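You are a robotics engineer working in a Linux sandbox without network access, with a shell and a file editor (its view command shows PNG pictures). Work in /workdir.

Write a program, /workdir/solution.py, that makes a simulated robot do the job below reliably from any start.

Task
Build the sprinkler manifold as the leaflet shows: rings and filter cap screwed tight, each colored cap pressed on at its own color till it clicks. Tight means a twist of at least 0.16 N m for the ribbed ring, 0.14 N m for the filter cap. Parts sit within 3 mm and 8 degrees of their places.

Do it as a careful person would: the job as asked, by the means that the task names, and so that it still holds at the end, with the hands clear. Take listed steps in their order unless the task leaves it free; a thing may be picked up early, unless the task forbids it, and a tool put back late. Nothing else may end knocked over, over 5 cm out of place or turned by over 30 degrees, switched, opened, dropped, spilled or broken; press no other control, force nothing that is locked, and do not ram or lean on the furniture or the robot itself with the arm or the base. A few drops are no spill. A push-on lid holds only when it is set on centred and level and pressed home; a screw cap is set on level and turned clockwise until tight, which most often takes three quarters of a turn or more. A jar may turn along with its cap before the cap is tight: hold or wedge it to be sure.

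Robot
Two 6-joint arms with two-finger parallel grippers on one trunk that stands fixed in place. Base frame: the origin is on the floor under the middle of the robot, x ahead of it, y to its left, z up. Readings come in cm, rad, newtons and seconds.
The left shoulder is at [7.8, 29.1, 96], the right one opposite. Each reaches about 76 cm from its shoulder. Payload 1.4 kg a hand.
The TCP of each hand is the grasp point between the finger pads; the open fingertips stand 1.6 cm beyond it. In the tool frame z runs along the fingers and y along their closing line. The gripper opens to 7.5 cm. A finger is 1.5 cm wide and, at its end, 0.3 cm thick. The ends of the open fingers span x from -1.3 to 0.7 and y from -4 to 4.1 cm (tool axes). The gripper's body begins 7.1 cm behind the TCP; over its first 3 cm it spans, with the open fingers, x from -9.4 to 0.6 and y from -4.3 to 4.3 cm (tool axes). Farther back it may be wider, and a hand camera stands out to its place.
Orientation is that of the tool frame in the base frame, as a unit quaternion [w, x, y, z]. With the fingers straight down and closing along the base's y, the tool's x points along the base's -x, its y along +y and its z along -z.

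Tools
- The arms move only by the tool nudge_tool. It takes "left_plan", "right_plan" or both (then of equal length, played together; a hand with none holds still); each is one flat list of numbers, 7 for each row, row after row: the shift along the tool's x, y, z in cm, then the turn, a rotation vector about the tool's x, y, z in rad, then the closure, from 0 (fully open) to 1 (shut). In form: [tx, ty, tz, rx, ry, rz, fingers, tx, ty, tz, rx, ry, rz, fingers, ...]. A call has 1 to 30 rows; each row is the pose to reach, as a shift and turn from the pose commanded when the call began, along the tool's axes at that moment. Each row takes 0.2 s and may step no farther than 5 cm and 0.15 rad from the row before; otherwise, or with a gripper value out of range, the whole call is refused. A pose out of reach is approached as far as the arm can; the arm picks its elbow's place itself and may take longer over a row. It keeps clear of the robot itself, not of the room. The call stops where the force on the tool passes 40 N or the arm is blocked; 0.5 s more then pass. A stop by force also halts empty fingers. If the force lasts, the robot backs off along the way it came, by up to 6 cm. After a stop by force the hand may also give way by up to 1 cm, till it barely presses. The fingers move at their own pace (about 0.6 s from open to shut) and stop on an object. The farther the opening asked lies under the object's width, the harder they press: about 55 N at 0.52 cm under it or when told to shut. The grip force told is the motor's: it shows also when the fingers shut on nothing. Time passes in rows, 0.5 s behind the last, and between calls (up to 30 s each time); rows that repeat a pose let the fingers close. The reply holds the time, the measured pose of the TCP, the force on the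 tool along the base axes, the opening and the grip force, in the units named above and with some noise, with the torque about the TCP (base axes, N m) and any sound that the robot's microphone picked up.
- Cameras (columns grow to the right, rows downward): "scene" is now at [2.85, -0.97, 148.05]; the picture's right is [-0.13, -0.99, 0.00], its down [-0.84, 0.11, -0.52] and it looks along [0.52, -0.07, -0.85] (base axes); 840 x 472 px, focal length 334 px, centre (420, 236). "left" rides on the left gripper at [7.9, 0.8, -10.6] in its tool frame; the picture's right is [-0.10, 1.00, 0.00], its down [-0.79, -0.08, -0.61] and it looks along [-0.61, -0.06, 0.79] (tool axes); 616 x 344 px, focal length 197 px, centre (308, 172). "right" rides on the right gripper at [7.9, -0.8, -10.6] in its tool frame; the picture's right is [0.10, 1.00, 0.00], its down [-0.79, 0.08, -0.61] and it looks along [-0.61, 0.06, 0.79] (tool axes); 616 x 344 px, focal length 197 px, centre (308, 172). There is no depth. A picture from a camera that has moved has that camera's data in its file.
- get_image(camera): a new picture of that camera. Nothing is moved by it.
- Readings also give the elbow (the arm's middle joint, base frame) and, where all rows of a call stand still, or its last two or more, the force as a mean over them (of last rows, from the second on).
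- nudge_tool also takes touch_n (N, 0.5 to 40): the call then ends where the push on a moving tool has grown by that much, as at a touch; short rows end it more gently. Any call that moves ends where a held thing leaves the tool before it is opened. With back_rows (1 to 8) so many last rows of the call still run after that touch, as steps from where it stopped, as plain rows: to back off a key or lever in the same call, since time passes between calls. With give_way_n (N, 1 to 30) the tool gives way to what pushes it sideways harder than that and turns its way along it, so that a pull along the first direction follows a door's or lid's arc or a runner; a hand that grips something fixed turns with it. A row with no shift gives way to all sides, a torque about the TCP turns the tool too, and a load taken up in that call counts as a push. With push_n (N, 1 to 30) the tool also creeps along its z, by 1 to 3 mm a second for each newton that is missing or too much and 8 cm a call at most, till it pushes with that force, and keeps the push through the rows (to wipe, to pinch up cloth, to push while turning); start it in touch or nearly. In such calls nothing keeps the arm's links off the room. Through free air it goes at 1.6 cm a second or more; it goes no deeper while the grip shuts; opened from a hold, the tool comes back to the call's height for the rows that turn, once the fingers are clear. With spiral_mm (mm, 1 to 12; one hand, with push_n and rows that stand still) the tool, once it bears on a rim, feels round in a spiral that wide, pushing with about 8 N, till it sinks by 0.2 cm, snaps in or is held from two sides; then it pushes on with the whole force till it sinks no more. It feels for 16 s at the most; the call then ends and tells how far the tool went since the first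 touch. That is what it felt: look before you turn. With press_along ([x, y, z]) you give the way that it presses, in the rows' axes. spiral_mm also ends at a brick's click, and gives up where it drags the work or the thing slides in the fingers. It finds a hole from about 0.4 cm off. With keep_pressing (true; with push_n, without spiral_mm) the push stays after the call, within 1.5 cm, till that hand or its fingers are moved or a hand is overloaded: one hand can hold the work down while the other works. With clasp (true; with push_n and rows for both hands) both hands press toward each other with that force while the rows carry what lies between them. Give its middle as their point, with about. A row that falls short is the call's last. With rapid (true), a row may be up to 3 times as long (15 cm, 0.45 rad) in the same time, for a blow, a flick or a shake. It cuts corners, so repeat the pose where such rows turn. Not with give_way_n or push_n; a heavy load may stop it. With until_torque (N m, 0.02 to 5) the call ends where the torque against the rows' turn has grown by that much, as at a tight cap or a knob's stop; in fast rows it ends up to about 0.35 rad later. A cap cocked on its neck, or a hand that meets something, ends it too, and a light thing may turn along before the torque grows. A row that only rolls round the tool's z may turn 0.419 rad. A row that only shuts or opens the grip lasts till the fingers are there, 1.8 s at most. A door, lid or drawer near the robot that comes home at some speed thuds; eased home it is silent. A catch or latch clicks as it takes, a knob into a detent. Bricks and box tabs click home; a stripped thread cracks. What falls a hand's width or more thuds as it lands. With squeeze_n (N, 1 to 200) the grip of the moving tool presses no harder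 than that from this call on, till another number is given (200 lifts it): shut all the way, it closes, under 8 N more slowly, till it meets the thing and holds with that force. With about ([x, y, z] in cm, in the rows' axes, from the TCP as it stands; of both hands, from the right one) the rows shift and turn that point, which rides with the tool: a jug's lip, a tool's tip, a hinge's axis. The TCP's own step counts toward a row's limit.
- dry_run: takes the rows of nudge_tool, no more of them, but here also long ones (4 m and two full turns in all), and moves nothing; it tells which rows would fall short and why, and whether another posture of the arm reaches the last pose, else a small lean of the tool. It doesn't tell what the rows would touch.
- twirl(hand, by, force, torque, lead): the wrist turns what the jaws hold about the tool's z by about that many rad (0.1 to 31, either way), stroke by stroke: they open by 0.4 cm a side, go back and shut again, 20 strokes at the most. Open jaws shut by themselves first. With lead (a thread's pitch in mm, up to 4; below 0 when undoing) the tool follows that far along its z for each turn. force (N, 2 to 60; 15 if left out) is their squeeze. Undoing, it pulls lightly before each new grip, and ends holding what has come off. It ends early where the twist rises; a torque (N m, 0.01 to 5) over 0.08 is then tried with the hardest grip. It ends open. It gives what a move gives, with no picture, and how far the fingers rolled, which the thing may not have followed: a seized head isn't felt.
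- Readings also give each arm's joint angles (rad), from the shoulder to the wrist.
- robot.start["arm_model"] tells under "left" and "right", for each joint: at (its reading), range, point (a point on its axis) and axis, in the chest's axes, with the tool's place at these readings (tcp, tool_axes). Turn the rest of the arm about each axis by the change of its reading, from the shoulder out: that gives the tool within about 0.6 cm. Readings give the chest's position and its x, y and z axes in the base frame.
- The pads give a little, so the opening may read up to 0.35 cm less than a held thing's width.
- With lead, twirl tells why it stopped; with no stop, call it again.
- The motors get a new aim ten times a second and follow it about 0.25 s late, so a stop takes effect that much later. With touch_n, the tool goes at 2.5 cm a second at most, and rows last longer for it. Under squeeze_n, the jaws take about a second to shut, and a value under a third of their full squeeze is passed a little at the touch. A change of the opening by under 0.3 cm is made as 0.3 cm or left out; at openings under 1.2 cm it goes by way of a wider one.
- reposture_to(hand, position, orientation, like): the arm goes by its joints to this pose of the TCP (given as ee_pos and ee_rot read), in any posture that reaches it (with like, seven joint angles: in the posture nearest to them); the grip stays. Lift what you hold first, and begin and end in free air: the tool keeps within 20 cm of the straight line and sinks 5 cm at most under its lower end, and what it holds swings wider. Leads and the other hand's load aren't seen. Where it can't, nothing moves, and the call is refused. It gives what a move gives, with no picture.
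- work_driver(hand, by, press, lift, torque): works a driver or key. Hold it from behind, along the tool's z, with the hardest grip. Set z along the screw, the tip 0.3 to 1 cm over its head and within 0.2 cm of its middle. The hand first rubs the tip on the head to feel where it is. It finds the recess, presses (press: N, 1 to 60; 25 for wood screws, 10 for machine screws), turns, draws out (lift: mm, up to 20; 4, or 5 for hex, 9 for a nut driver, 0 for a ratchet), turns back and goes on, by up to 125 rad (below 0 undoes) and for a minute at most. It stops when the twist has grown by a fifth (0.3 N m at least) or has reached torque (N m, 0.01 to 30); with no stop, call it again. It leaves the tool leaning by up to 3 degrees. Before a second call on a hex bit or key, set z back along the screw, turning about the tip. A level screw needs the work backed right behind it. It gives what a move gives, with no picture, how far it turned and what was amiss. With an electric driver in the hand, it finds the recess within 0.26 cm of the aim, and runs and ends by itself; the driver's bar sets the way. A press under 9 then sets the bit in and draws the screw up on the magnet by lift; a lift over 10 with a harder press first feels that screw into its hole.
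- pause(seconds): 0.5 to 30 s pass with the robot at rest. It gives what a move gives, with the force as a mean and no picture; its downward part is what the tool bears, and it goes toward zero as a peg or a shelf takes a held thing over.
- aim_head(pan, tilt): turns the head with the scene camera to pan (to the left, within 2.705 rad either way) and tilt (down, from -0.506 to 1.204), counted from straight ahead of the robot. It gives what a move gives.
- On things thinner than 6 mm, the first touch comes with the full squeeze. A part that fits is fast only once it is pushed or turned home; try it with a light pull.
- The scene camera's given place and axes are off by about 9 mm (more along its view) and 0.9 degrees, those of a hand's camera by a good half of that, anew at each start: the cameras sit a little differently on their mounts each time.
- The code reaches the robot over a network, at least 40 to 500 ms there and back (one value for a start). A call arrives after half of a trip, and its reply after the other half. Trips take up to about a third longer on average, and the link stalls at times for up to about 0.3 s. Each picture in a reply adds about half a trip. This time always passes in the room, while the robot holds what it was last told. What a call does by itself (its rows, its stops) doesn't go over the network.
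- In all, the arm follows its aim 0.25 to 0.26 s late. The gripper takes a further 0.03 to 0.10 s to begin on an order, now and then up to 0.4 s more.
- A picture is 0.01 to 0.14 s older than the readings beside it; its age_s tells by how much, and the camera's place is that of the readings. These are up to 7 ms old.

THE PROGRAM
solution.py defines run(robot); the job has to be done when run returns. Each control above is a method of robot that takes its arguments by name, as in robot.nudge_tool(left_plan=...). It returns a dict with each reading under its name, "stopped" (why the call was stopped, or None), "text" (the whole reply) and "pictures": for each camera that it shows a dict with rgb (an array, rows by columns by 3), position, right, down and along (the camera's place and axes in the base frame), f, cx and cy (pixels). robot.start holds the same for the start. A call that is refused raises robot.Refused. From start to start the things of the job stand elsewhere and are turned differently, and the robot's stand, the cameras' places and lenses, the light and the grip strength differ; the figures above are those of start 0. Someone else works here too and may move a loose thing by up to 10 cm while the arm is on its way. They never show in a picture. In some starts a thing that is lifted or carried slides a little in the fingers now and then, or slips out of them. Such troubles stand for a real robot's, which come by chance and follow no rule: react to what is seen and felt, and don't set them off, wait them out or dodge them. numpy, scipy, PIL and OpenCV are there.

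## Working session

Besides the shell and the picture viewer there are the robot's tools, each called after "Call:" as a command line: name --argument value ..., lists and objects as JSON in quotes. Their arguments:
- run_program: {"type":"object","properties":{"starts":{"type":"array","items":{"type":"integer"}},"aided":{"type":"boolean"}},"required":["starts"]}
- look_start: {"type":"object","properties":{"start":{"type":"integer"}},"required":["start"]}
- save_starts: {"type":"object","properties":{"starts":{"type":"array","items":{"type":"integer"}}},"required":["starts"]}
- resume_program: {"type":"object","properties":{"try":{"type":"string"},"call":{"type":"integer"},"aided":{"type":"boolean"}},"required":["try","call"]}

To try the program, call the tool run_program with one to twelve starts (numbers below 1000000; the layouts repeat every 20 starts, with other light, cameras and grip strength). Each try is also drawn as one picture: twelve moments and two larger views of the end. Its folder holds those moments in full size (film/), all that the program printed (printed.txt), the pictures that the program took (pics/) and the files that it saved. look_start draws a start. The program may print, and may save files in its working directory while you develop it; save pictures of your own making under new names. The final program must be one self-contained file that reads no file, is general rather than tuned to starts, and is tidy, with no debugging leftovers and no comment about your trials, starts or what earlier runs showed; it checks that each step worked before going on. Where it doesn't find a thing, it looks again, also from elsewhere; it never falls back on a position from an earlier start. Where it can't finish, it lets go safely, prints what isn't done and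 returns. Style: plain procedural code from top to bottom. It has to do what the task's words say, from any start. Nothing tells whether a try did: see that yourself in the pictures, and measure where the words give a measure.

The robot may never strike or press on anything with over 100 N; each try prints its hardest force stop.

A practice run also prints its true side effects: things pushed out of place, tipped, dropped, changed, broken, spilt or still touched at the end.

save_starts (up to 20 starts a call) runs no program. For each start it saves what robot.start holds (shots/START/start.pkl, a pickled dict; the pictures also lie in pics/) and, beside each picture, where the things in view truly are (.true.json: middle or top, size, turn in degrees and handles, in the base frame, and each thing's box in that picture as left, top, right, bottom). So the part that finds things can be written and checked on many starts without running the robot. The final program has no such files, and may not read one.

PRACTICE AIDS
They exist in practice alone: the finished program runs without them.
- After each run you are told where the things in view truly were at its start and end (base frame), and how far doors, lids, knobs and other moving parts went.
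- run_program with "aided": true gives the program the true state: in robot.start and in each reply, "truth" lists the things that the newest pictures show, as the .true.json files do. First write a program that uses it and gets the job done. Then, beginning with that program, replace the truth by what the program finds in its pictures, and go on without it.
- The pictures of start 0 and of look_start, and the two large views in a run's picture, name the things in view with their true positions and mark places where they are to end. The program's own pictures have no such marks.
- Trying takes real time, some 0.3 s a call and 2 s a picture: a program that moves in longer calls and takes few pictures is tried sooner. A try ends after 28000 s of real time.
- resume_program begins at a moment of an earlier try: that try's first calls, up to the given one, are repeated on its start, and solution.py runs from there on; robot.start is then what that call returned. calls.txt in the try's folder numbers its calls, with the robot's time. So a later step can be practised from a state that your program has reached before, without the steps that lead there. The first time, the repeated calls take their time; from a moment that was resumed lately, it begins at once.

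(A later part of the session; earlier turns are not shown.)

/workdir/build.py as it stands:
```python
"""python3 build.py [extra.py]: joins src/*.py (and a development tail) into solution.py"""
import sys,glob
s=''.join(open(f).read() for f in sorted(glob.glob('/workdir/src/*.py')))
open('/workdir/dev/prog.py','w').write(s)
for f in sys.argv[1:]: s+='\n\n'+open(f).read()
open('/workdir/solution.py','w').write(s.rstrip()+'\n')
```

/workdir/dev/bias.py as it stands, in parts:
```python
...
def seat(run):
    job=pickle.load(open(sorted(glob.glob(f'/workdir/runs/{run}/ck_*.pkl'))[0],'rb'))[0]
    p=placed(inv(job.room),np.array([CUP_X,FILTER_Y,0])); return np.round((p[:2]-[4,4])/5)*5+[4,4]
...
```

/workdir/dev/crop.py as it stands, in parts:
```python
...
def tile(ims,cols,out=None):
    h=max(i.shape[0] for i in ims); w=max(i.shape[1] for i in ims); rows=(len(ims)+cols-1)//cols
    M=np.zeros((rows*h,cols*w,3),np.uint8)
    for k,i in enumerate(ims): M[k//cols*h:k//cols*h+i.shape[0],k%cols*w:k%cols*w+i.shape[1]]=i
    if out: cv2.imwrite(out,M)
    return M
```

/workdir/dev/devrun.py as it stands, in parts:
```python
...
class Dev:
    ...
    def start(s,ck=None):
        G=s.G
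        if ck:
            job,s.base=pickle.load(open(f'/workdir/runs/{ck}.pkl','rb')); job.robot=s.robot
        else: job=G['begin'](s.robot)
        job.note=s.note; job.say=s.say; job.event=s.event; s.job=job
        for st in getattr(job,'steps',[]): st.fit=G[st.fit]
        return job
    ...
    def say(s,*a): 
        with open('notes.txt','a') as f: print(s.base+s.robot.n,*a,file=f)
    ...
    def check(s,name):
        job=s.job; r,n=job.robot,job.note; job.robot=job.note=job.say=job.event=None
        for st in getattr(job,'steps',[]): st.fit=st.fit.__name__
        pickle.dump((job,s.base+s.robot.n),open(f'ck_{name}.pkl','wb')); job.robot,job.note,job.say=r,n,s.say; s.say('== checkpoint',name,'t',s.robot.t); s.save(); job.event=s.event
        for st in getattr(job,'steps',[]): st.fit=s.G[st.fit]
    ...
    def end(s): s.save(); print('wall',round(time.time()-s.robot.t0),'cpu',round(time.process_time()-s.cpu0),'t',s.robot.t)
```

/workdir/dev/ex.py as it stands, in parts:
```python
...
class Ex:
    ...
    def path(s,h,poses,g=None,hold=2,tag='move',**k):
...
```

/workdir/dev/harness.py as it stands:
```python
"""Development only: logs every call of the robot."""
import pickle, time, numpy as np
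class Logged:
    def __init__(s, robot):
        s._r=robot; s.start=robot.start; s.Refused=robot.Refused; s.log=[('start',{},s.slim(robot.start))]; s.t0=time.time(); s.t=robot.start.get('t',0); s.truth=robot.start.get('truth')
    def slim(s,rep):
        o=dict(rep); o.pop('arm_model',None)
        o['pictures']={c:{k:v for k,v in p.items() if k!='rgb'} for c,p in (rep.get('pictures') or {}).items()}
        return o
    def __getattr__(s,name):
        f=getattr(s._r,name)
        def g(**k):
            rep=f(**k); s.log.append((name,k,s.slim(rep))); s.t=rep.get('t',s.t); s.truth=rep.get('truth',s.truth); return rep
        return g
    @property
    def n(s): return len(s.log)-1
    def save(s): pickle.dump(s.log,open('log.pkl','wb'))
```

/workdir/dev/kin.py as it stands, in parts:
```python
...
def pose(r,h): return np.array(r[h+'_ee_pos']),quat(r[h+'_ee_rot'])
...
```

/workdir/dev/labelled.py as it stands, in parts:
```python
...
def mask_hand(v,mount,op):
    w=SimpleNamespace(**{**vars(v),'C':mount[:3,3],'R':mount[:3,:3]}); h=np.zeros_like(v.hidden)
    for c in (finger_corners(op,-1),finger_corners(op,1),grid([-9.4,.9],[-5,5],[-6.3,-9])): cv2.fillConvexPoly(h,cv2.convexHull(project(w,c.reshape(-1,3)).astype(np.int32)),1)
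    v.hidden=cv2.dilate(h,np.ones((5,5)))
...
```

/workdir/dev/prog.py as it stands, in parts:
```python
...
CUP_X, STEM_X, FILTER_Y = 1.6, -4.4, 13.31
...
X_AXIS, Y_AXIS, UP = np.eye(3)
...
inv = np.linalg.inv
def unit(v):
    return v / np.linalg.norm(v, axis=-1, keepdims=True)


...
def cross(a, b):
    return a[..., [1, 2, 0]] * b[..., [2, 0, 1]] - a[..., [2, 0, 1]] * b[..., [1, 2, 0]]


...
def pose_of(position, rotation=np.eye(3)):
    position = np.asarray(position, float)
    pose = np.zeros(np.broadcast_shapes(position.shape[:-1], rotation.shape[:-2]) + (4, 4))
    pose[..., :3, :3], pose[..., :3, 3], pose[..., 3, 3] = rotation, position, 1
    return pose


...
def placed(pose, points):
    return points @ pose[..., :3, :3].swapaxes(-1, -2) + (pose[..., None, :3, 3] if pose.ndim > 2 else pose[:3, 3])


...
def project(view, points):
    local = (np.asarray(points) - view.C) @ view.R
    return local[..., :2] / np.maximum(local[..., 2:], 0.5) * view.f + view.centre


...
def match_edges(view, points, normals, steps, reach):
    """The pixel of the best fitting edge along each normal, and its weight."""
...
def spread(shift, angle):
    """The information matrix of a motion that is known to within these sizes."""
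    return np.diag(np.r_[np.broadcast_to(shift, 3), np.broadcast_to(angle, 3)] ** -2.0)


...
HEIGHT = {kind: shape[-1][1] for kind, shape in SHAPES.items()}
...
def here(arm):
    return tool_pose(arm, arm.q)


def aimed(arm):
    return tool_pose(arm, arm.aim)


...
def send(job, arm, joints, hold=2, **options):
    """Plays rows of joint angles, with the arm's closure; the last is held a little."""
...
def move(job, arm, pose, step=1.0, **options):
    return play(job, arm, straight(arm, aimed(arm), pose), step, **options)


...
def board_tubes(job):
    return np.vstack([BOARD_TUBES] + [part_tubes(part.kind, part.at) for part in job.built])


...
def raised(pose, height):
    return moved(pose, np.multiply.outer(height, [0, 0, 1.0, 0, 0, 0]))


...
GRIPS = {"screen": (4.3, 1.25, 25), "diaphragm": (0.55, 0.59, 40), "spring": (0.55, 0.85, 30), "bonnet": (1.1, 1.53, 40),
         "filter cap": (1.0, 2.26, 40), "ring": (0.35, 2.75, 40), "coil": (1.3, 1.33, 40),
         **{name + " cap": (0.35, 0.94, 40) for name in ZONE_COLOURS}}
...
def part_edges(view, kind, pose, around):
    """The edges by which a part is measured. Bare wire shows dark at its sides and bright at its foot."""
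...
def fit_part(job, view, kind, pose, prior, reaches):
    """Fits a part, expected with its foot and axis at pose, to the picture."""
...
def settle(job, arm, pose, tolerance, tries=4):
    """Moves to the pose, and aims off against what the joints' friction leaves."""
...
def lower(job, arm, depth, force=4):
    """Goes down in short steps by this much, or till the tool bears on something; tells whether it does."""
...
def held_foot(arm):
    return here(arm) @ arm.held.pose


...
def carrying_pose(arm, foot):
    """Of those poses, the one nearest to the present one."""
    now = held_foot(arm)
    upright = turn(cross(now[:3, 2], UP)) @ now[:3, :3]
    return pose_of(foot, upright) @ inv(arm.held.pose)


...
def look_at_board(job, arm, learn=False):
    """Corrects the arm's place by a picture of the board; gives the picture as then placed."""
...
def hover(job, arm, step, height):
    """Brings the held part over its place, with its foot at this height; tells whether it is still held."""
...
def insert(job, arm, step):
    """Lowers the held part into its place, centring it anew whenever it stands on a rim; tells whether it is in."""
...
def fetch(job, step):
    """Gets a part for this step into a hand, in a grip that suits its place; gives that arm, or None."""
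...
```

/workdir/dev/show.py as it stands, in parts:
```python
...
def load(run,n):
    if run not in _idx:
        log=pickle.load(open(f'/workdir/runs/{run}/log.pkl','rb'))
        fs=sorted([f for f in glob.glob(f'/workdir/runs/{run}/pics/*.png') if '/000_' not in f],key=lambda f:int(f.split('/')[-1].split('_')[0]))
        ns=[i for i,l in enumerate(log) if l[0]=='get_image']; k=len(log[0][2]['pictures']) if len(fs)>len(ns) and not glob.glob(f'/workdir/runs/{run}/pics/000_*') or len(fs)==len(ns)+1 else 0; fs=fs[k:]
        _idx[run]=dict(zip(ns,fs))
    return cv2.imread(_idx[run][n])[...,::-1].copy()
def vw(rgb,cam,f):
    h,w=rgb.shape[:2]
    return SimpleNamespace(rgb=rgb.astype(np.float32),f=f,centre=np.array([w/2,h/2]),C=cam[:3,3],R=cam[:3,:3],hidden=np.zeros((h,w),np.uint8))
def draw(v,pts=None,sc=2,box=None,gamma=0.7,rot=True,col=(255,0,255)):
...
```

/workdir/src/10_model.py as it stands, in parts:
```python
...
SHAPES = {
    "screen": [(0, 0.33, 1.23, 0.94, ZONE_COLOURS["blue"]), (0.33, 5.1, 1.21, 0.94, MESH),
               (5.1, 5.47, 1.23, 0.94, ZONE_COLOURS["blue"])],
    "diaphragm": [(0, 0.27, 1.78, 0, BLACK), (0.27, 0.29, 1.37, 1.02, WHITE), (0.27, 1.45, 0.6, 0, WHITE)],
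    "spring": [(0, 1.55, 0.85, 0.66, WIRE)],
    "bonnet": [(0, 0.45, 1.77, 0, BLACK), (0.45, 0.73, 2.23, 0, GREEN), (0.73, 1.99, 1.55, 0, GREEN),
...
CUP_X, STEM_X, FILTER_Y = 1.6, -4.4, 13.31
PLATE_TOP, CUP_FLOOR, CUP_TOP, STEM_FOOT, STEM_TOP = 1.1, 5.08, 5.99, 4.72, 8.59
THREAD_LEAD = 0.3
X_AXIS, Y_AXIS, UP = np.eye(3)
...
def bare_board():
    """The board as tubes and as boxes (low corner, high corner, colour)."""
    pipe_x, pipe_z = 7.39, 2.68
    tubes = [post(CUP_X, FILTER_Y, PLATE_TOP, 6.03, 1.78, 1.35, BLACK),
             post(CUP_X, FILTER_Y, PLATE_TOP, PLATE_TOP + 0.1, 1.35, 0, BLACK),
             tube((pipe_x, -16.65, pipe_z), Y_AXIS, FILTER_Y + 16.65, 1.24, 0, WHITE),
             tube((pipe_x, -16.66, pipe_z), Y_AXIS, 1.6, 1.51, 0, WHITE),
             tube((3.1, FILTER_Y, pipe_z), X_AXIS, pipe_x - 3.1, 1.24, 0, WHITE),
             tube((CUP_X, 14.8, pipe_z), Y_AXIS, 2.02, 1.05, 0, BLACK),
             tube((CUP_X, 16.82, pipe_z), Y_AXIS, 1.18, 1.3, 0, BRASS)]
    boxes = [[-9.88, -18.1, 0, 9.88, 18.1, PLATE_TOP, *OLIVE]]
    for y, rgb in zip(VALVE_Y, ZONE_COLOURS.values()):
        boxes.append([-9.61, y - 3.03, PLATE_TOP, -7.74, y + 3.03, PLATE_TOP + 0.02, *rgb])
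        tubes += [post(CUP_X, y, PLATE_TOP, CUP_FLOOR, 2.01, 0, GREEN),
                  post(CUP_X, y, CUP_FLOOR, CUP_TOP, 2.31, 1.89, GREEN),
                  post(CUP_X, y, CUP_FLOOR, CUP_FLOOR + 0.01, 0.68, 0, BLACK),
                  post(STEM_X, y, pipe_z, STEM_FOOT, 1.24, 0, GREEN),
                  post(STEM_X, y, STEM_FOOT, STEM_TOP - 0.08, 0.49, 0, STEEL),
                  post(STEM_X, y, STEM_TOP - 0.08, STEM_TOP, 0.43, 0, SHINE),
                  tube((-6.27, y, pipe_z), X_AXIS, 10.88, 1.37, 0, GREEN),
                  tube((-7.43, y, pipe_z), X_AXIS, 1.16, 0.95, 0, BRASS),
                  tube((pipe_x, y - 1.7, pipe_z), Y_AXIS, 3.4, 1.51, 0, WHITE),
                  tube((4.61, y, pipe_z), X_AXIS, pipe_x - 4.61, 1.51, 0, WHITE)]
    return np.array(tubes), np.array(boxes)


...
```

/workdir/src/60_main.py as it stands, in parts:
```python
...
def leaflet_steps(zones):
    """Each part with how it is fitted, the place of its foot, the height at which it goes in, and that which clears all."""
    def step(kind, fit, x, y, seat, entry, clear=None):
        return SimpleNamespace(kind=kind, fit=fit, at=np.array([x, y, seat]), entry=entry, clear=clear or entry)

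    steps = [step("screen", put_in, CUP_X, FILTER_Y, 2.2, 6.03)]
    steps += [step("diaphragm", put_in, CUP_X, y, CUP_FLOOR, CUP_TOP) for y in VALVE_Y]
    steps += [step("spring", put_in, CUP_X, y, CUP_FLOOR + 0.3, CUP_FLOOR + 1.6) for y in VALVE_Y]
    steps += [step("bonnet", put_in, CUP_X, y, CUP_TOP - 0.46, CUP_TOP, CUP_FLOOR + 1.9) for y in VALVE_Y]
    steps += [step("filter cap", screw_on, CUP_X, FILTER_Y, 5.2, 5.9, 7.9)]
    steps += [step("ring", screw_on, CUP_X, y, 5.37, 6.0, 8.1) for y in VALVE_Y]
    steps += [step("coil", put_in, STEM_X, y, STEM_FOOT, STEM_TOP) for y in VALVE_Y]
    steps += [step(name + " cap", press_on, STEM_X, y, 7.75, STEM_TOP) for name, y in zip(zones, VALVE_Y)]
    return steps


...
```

View /workdir/pics/m1.png

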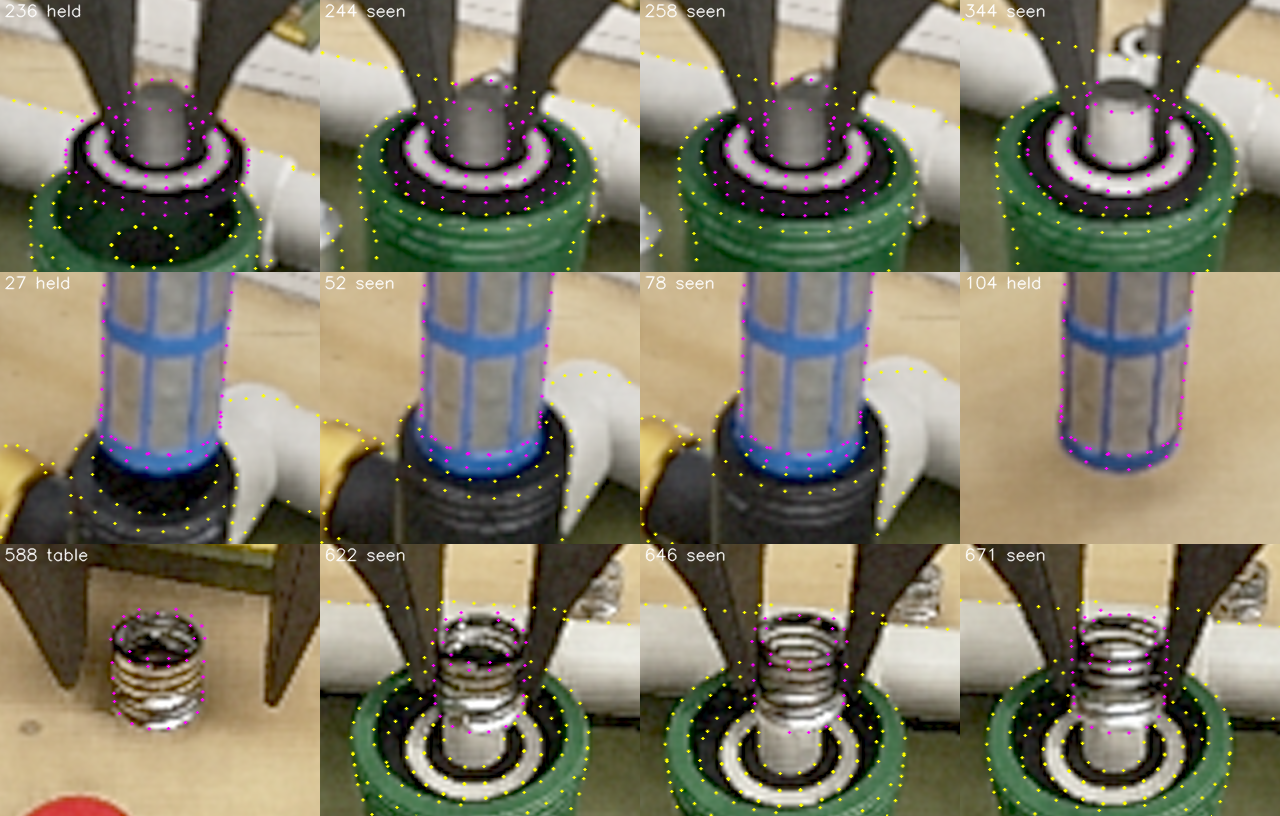

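```bash
cd /workdir; cat dev/shapes.py; cat > exp/e5.py <<'E'
import sys; sys.path.insert(0,'/workdir/dev')
from devrun import Dev
def tr(job,name,at):
    T=job.robot.truth; T=T['things'] if isinstance(T,dict) else T
    c=[(placed(job.room,np.array(t['centre'])),t) for t in T if name in t['name']]
    p,t=min(c,key=lambda x:np.linalg.norm(x[0][:2]-at[:2])); return np.round(np.array(t['centre'][:2])-[59,-6]+[CUP_X,FILTER_Y]-at[:2],1).tolist(),round(np.mean(t['foot_top_z'])-74.1-HEIGHT[name]/2,2),t['tilt']
def run(robot):
    dev=Dev(robot,globals()); job=dev.start('021_start9/ck_1')
    try:
        step=job.steps[0]; GRIPS['diaphragm']=(0.55,0.59,60); arm=fetch(job,step); hover(job,arm,step,step.entry+.3)
        sight,foot=unit(held_foot(arm)[:3,3]-(here(arm)@arm.mount)[:3,3]),held_foot(arm); foot[:3,3]-=0.4*sight; arm.held.pose=inv(here(arm))@foot
        out=unit(sight*[1,1,0]); side=cross(UP,out); dev.check('hover')
        for mode in ('slide','spiral'):
          for a,b in ((0,0),(.25,0),(-.25,0),(0,.2),(-.2,-.2)):
            at=step.at+a*out+b*side
            settle(job,arm,carrying_pose(arm,np.r_[at[:2],step.entry+.3]),.05,3); t0=dev.robot.t
            bears=lower(job,arm,.85); look_at_board(job,arm); dev.say(mode,a,b,'bears',bears,tr(job,'diaphragm',step.at),arm.force.round()); o=[]
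            if bears and mode=='slide':
                base=aimed(arm)
                for u,v in ((.22,0),(.42,0),(0,0),(-.22,0),(-.42,0),(-.3,.3),(0,.35),(.3,.3),(.3,-.3),(0,-.35),(-.3,-.3),(0,0)):
                    move(job,arm,pose_of(u*out+v*side+(aimed(arm)-base)[2,3]*UP)@base)
                    o.append(round(float(arm.force[2])))
                    if arm.force[2]<3.5 and not lower(job,arm,.45+(aimed(arm)-base)[2,3]+.1): break
            if bears and mode=='spiral':
                r=send(job,arm,[arm.aim],push_n=8,spiral_mm=4,press_along=(-here(arm)[2,:3]).tolist()); o=[r['stopped'],r['text'].split('head pan')[-1][15:250]]; arm.aim=arm.q
            lower(job,arm,max(held_foot(arm)[2,3]-step.at[2]+.5,.2)); look_at_board(job,arm); dev.say('   ->',o,tr(job,'diaphragm',step.at),arm.force.round(),round(dev.robot.t-t0))
            move(job,arm,raised(here(arm),step.entry+.4-held_foot(arm)[2,3]))
    finally: dev.end()
E
python3 build.py exp/e5.py
```

```text
from labelled import *
import os
def closeups(runs,tags=('table','held','placed')):
    for run in runs:
        if os.path.exists(f'../runs/{run}/notes.pkl'): N=[dict(r,pose=r['fit'].pose) for r in pickle.load(open(f'../runs/{run}/notes.pkl','rb')) if 'fit' in r and r['tag'] in tags]
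        else: N=[dict(r,built=[],tag='held' if r['tag']=='up' else 'table') for r in pickle.load(open(f'../runs/{run}/out.pkl','rb'))]
        for r in N:
            v=vw(load(run,r['n']),r['cam'],r['f']); mask_hand(v,r['mount'],r['opening']); v.rgb=v.rgb.astype(np.uint8)
            yield SimpleNamespace(run=run,n=r['n'],tag=r['tag'],kind=r['kind'],pose=r['pose'],view=v,job=SimpleNamespace(built=[SimpleNamespace(kind=k,at=a) for k,a in r['built']]))
def fl(v): return SimpleNamespace(**{**vars(v),'rgb':v.rgb.astype(np.float32)})
def refine(kind,D):
    rows=[];keys={}
    for d in D:
        v=fl(d.view); P=d.pose.copy()
        if d.tag=='table': P[:3,3]-=(P[:3,3]-v.C)*P[2,3]/(P[2,3]-v.C[2])
        f=fit_part(d.job,v,d.kind,P,spread(.3,.002 if d.tag!='held' else .02),(3,2,2)); d.fit=f
        if f.share<.4: continue
        p,n,s=part_edges(v,d.kind,f.pose,board_tubes(d.job)); found,w=match_edges(v,p,n,s,2); e=((project(v,p)-found)*n).sum(1)
        L=placed(inv(f.pose),p); r=np.hypot(L[:,0],L[:,1]); rad=np.c_[L[:,:2]/r[:,None],0*r]@f.pose[:3,:3].T
        g=lambda dp:((project(v,p+1e-3*dp)-project(v,p))*n).sum(1)/1e-3
        zs=np.array(sorted({z for t in SHAPES[d.kind] for z in t[:2]})); rim_=np.abs(L[:,2:3]-zs).min(1)<1e-4
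        K=[(round(a,2),round(b,2) if c else -1) for a,b,c in zip(r,L[:,2],rim_)]
        for k in K: keys.setdefault(k,len(keys))
        w=w/(1+(e/.6)**2)**2/.5**2
        rows.append((np.array([keys[k] for k in K]),g(rad),g(f.pose[:3,2]+0*p),np.c_[g(X_AXIS),g(Y_AXIS),g(UP)],e,w,f.pose[2,3] if d.tag=='table' else None))
    m=len(keys); Hs=np.eye(2*m)/.1**2; b=np.zeros(2*m); cnt=np.zeros(m)
    for k,gr,gz,gt,e,w,z in rows:
        J=np.zeros((len(k),2*m)); J[np.arange(len(k)),k]=gr; J[np.arange(len(k)),m+k]=gz; np.add.at(cnt,k,w>1)
        A=gt.T@(gt*w[:,None])+np.eye(3)*.01; c=gt.T@(w*e); B=J.T@(gt*w[:,None])
        if z is not None: A[2,2]+=1/.05**2; c[2]+=z/.05**2
        Hs+=J.T@(J*w[:,None])-B@inv(A)@B.T; b+=J.T@(w*e)-B@inv(A)@c
    x=-np.linalg.solve(Hs,b)
    print(kind,len(rows),'share',np.mean([d.fit.share for d in D]).round(2),'z',np.round([np.mean(z:=[r[-1] for r in rows if r[-1] is not None]),np.std(z)],2),' '.join(f'({r},{z})->{r+x[i]:.2f},{z+x[m+i] if z>=0 else 0:.2f}[{int(cnt[i])}]' for (r,z),i in sorted(keys.items(),key=lambda t:t[0][::-1]) if cnt[i]>15))
if __name__=='__main__':
    A=list(closeups(sys.argv[1:]))
    g=lambda k:'cap' if k.endswith(' cap') and k!='filter cap' else k
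    for kind in sorted({g(d.kind) for d in A}): refine(kind,[d for d in A if g(d.kind)==kind])
```

Call:
resume_program --try "021_start9" --call 225 --aided true

```text
start 9: the program ran to its end; ended at 438 s after 156 calls; force stops 0; side effects: sv diaphragm2 is still touched; picture: runs/022_start9/film.png
truly, at the start (base frame, cm): valve diaphragm middle [72.0, -11.5, 74.8], turned -97.0 degrees; valve spring middle [72.9, -19.3, 74.8], turned 48.0 degrees; valve bonnet middle [40.2, -14.9, 75.3], turned -127.0 degrees; solenoid coil middle [72.6, -25.4, 75.5], turned -21.0 degrees; valve diaphragm middle [45.2, 19.3, 74.8], turned 125.0 degrees; valve spring middle [40.6, -2.2, 74.8], turned 14.0 degrees; valve bonnet middle [44.5, 30.6, 75.3], turned 152.0 degrees; solenoid coil middle [71.7, -58.6, 75.5], turned -93.0 degrees; valve diaphragm middle [49.6, 10.0, 74.8], turned 128.0 degrees; valve spring middle [43.3, -25.7, 74.8], turned -75.0 degrees; valve bonnet middle [53.3, 18.7, 75.3], turned 133.0 degrees; solenoid coil middle [44.0, -54.8, 75.5], turned 115.0 degrees; filter screen middle [49.7, 4.2, 76.8], turned -15.0 degrees; ribbed ring middle [46.0, -44.2, 74.7], turned -92.0 degrees; red zone cap middle [38.3, -38.0, 74.7], turned -90.0 degrees; ribbed ring middle [54.2, -48.1, 74.7], turned -71.0 degrees
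truly, at the end (base frame, cm): valve diaphragm middle [72.0, -11.5, 74.8], turned -97.0 degrees; valve spring middle [72.9, -19.3, 74.8], turned 48.0 degrees; valve bonnet middle [40.2, -14.9, 75.3], turned -127.0 degrees; solenoid coil middle [72.6, -25.4, 75.5], turned -21.0 degrees; valve diaphragm middle [45.2, 19.3, 74.8], turned 125.0 degrees; valve spring middle [40.6, -2.2, 74.8], turned 14.0 degrees; valve bonnet middle [44.5, 30.6, 75.3], turned 152.0 degrees; solenoid coil middle [71.7, -58.6, 75.5], turned -93.0 degrees; valve diaphragm middle [58.9, -15.1, 80.6], turned 96.0 degrees; valve spring middle [43.3, -25.7, 74.8], turned -75.0 degrees; valve bonnet middle [53.3, 18.7, 75.3], turned 133.0 degrees; solenoid coil middle [44.0, -54.8, 75.5], turned 115.0 degrees; filter screen middle [58.9, -6.1, 79.0], turned -27.0 degrees; ribbed ring middle [46.0, -44.2, 74.7], turned -92.0 degrees; red zone cap middle [38.3, -38.0, 74.7], turned -90.0 degrees; ribbed ring middle [54.2, -48.1, 74.7], turned -71.0 degrees
wall 144 cpu 2 t 438.1
```

```bash
cd /workdir; sed -n '/hover/,$p' runs/022_start9/notes.txt | grep -v '!!' | cut -c1-330
```

```text
242 == checkpoint hover t 291.8
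250 slide 0 0 bears False ([-0.1, -0.1], np.float64(5.52), 1) [ 0. -0.  1.]
254    -> [] ([-0.1, 0.0], np.float64(5.23), 1) [-1. -1.  5.] 8
261 slide 0.25 0 bears False ([0.1, 0.0], np.float64(5.33), 1) [-0. -0.  0.]
264    -> [] ([0.1, 0.0], np.float64(5.23), 1) [-1. -0.  4.] 7
272 slide -0.25 0 bears True ([-0.2, -0.1], np.float64(6.12), 1) [2. 0. 7.]
281    -> [5, 5, 0] ([-0.1, 0.0], np.float64(5.23), 1) [1. 0. 6.] 13
288 slide 0 0.2 bears True ([-0.2, 0.2], np.float64(6.12), 1) [3. 1. 6.]
298    -> [3, 5, 4, 0] ([-0.1, 0.1], np.float64(5.23), 1) [2. 1. 4.] 13
305 slide -0.2 -0.2 bears True ([-0.3, -0.1], np.float64(6.12), 2) [0. 1. 6.]
323    -> [5, 5, 5, 5, 4, 3, 5, 5, 5, 7, 4, 0] ([0.0, -0.1], np.float64(5.23), 2) [ 0. -0.  5.] 22
332 spiral 0 0 bears False ([-0.1, 0.0], np.float64(5.33), 2) [ 2.  0. -0.]
336    -> [] ([-0.1, 0.0], np.float64(5.23), 2) [2. 0. 7.] 8
345 spiral 0.25 0 bears False ([0.0, 0.1], np.float64(5.43), 2) [-0. -0.  1.]
348    -> [] ([0.0, 0.1], np.float64(5.28), 2) [-5. -1.  4.] 7
354 spiral -0.25 0 bears True ([-0.2, 0.1], np.float64(6.12), 2) [5. 2. 4.]
357    -> ['stopped in row 3 (right hand): it sank and bears again, or is held from two sides; the commanded pose is now the measured one', ', 1.023]\nstopped in row 3 (right hand): it sank and bears again, or is held from two sides; the commanded pose is now the measured one'] ([0.0, 0.0], np.float64(5.23), 2) [2. 1. 4.] 8
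363 spiral 0 0.2 bears True ([-0.2, -0.1], np.float64(6.12), 2) [3. 1. 6.]
367    -> ['stopped in row 3 (right hand): it sank and bears again, or is held from two sides; the commanded pose is now the measured one', ', 1.023]\nstopped in row 3 (right hand): it sank and bears again, or is held from two sides; the commanded pose is now the measured one'] ([-0.1, -0.1], np.float64(5.23), 2) [-2. -1.  6.] 7
376 spiral -0.2 -0.2 bears False ([-0.1, -0.1], np.float64(5.52), 2) [1. 0. 1.]
380    -> [] ([-0.1, -0.1], np.float64(5.23), 2) [0. 0. 6.] 8
```

```bash
cd /workdir; python3 - <<'E'
def sub(p,*pairs):
    s=open(p).read()
    for a,b in pairs:
        assert s.count(a)>=1,(p,a,s.count(a))
        s=s.replace(a,b)
    open(p,'w').write(s)
sub('src/10_model.py',('1.1, 5.08, 5.99, 4.72, 8.59','1.2, 5.2, 6.1, 4.8, 8.7'),('7.39, 2.68','7.39, 2.79'),('PLATE_TOP, 6.03,','PLATE_TOP, 6.14,'))
sub('src/60_main.py',('2.2, 6.03','2.3, 6.14'),('5.2, 5.9, 7.9','5.3, 6.0, 8.0'),('5.37, 6.0, 8.1','5.45, 6.1, 8.2'),('7.75, STEM_TOP','7.85, STEM_TOP'))
E
python3 build.py; cd dev; cat > shapes2.py <<'E'
from labelled import *
from bias import seat
import os
def closeups(runs):
    for run in runs:
        S=seat(run); dz=.11 if int(run[:3])<23 else 0
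        for r in pickle.load(open(f'../runs/{run}/notes.pkl','rb')):
            if 'cam' not in r or 'truth' not in r or r['tag'] not in ('held','placed','seen','landed'): continue
            P=(r['fit'].pose if 'fit' in r else r['foot']).copy(); t=r['truth']
            if P[2,3]<2.05 or abs(P[0,3]+1.4)>3.8 or abs(P[1,3])>14.5 or t['tilt']>2: continue
            cam=r['cam'].copy(); cam[2,3]+=dz; P[2,3]+=dz
            T=np.r_[np.array(t['centre'][:2])-S+[CUP_X-0.0,FILTER_Y],np.mean(t['foot_top_z'])-74-TH[r['kind'].split()[-1] if r['kind']!='filter cap' else 'f']/2]
            if np.linalg.norm(P[:3,3]-T)>1: continue
            v=vw(load(run,r['n']),cam,r['f']); mask_hand(v,r['mount'],r['opening']); v.rgb=v.rgb.astype(np.uint8)
            yield SimpleNamespace(run=run,n=r['n'],tag=r['tag'],kind=r['kind'],pose=P,T=T,view=v,job=SimpleNamespace(built=[SimpleNamespace(kind=k,at=a+dz*UP) for k,a in r['built']]))
TH=dict(diaphragm=1.6,screen=5.5,spring=1.6,bonnet=2.6,f=3.0,ring=1.4,coil=3.0,cap=1.4)
def fl(v): return SimpleNamespace(**{**vars(v),'rgb':v.rgb.astype(np.float32)})
def refine(kind,D):
    rows=[];keys={}
    for d in D:
        v=fl(d.view); P=d.pose.copy()
        f=fit_part(d.job,v,d.kind,P,spread(.5,.002 if d.tag=='placed' else .02),(3,2,2)); d.fit=f
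        if f.share<.4: continue
        p,n,s=part_edges(v,d.kind,f.pose,board_tubes(d.job)); found,w=match_edges(v,p,n,s,2); e=((project(v,p)-found)*n).sum(1)
        L=placed(inv(f.pose),p); r=np.hypot(L[:,0],L[:,1]); rad=np.c_[L[:,:2]/r[:,None],0*r]@f.pose[:3,:3].T
        g=lambda dp:((project(v,p+1e-3*dp)-project(v,p))*n).sum(1)/1e-3
        zs=np.array(sorted({z for t in SHAPES[d.kind] for z in t[:2]})); rim_=np.abs(L[:,2:3]-zs).min(1)<1e-4
        K=[(round(a,2),round(b,2) if c else -1) for a,b,c in zip(r,L[:,2],rim_)]
        for k in K: keys.setdefault(k,len(keys))
        w=w/(1+(e/.6)**2)**2/.5**2*(.3 if d.tag=='seen' else 1)
        z=f.pose[:3,3]+(f.pose[:3,2]-UP)*HEIGHT[d.kind]/2-d.T; s_=unit(d.T-v.C)
        rows.append((np.array([keys[k] for k in K]),g(rad),g(f.pose[:3,2]+0*p),np.c_[g(X_AXIS),g(Y_AXIS),g(UP)],e,w,z,(z@s_,z@unit(cross(s_,UP)),z@unit(cross(cross(s_,UP),s_))),d.tag))
    m=len(keys); Hs=np.eye(2*m)/.1**2; b=np.zeros(2*m); cnt=np.zeros(m)
    for k,gr,gz,gt,e,w,z,_,_ in rows:
        J=np.zeros((len(k),2*m)); J[np.arange(len(k)),k]=gr; J[np.arange(len(k)),m+k]=gz; np.add.at(cnt,k,w>.3)
        A=gt.T@(gt*w[:,None])+np.eye(3)/.04**2; c=gt.T@(w*e)+z/.04**2; B=J.T@(gt*w[:,None])
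        Hs+=J.T@(J*w[:,None])-B@inv(A)@B.T; b+=J.T@(w*e)-B@inv(A)@c
    x=-np.linalg.solve(Hs,b)
    print(kind,len(rows),'share',np.mean([d.fit.share for d in D]).round(2),*[f"{t}{len(E)} {E.mean(0)}±{E.std(0)}" for t in ('held','seen','placed') if len(E:=np.array([r[-2] for r in rows if r[-1]==t]))],'\n    ',' '.join(f'({r},{z})->{r+x[i]:.2f},{z+x[m+i] if z>=0 else 0:.2f}[{int(cnt[i])}]' for (r,z),i in sorted(keys.items(),key=lambda t:t[0][::-1]) if cnt[i]>15))
if __name__=='__main__':
    A=list(closeups(sys.argv[1:]))
    g=lambda k:'cap' if k.endswith(' cap') and k!='filter cap' else k
    for kind in sorted({g(d.kind) for d in A}): refine(kind,[d for d in A if g(d.kind)==kind])
E
python3 shapes2.py 021_start{0,2,3,6,9,14} 019_start1
python3 - <<'E'
from show import *
ims=[]
for s in (0,2,3,6,14):
    run=f'021_start{s}'; N=pickle.load(open(f'/workdir/runs/{run}/notes.pkl','rb'))
    A=[r for r in N if 'cam' in r and r['kind']=='spring' and r['tag']=='table' and r['fit'].count>5]; B=[r for r in N if 'cam' in r and r['kind']=='spring' and r['tag']=='held']; C=[r for r in N if 'cam' in r and r['kind']=='spring' and r['tag']=='placed']
    for r in [A[i] for i in np.linspace(0,len(A)-1,6).astype(int)]+[B[0],B[-1],C[0],C[-1]]:
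        v=vw(load(run,r['n']),r['cam'],r['f']); P=r['fit'].pose; c=project(v,P[:3,3]+P[:3,2]*.8).round().astype(int)
        ims.append(draw(v,None,2.5,(c[0]-25,c[1]-28,c[0]+25,c[1]+28),gamma=.9))
tile(ims,10,'/workdir/pics/m1.png')
E
```

```text
bonnet 9 share 0.86 held3 [ 0.04 -0.02  0.06]±[0.07 0.02 0.05] seen3 [ 0.12 -0.02  0.05]±[0.09 0.02 0.03] placed3 [-0.01 -0.    0.11]±[0.03 0.02 0.03] 
     (2.23,-1)->2.22,0.00[25] (1.77,0.0)->1.75,0.05[30] (2.23,0.45)->2.21,0.52[79] (2.23,0.73)->2.22,0.80[107] (1.55,1.99)->1.55,2.05[50] (0.34,2.34)->0.35,2.47[18] (1.34,2.34)->1.33,2.40[305] (0.34,2.52)->0.34,2.60[90]
cap 11 share 0.8 held3 [-0.07 -0.01 -0.04]±[0.05 0.01 0.04] seen5 [-0.11 -0.01 -0.04]±[0.01 0.04 0.04] placed3 [-0.18  0.   -0.03]±[0.16 0.01 0.02] 
     (0.95,-1)->0.97,0.00[47] (0.95,0.0)->0.96,-0.04[170] (0.95,1.22)->0.96,1.20[61] (0.8,1.4)->0.85,1.33[129]
coil 9 share 0.95 held3 [ 0.2  -0.04  0.02]±[0.04 0.   0.02] seen3 [ 0.24 -0.03  0.02]±[0.07 0.03 0.03] placed3 [0.19 0.01 0.04]±[0.05 0.02 0.01] 
     (1.36,-1)->1.34,0.00[136] (1.36,-0.0)->1.33,0.03[184] (1.36,0.78)->1.36,0.83[551] (1.36,2.05)->1.32,2.04[465] (1.36,2.8)->1.33,2.81[44] (1.25,2.95)->1.25,2.93[108]
diaphragm 157 share 0.88 held26 [ 0.57 -0.01  0.08]±[0.09 0.03 0.03] seen116 [ 0.52 -0.01  0.11]±[0.14 0.04 0.04] placed15 [ 0.02 -0.01  0.09]±[0.09 0.02 0.03] 
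     (0.6,-1)->0.60,0.00[189] (1.78,-1)->1.72,0.00[251] (1.78,-0.0)->1.72,0.11[1259] (0.6,0.27)->0.59,0.41[1461] (1.02,0.27)->1.00,0.43[2941] (1.37,0.27)->1.33,0.41[6391] (1.78,0.27)->1.72,0.37[1435] (1.02,0.29)->1.00,0.44[2988] (1.37,0.29)->1.33,0.41[6345] (0.6,1.45)->0.60,1.51[313]
filter cap 3 share 0.83 held1 [ 0.27 -0.01  0.02]±[0. 0. 0.] placed1 [ 0.06 -0.02  0.01]±[0. 0. 0.] 
     (2.26,-1)->2.25,0.00[26] (2.26,0.0)->2.20,-0.01[92] (2.26,2.6)->2.22,2.66[27] (1.95,2.95)->1.97,2.93[109]
ring 10 share 0.78 held2 [ 0.27  0.   -0.04]±[0.02 0.04 0.04] placed4 [ 0.12 -0.03 -0.03]±[0.06 0.03 0.1 ] 
     (2.79,-1)->2.78,0.00[74] (2.35,-0.0)->2.39,-0.05[52] (2.79,0.0)->2.75,-0.00[281] (1.71,1.05)->1.71,1.03[18] (2.79,1.05)->2.80,1.04[17] (2.77,1.28)->2.76,1.25[67] (1.71,1.43)->1.70,1.42[132] (2.68,1.43)->2.66,1.40[327]
screen 36 share 0.8 held8 [ 0.11 -0.01  0.02]±[0.09 0.04 0.03] seen22 [0.08 0.   0.03]±[0.08 0.03 0.03] placed6 [ 0.23 -0.05  0.07]±[0.11 0.02 0.04] 
     (1.21,-1)->1.20,0.00[1346] (1.23,-1)->1.22,0.00[103] (1.23,0.0)->1.23,0.00[506] (1.21,0.33)->1.20,0.38[451] (1.23,0.33)->1.22,0.39[471] (0.94,5.1)->0.96,5.08[179] (1.21,5.1)->1.18,5.08[665] (1.23,5.1)->1.20,5.10[734] (0.94,5.47)->0.92,5.48[475] (1.23,5.47)->1.20,5.48[899]
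spring 38 share 0.68 seen29 [ 0.24 -0.02  0.16]±[0.21 0.06 0.15] placed9 [ 0.09 -0.07  0.02]±[0.11 0.1  0.2 ] 
     (0.83,-1)->0.81,0.00[106] (0.83,0.0)->0.80,0.17[372] (0.83,1.55)->0.82,1.65[51]
```

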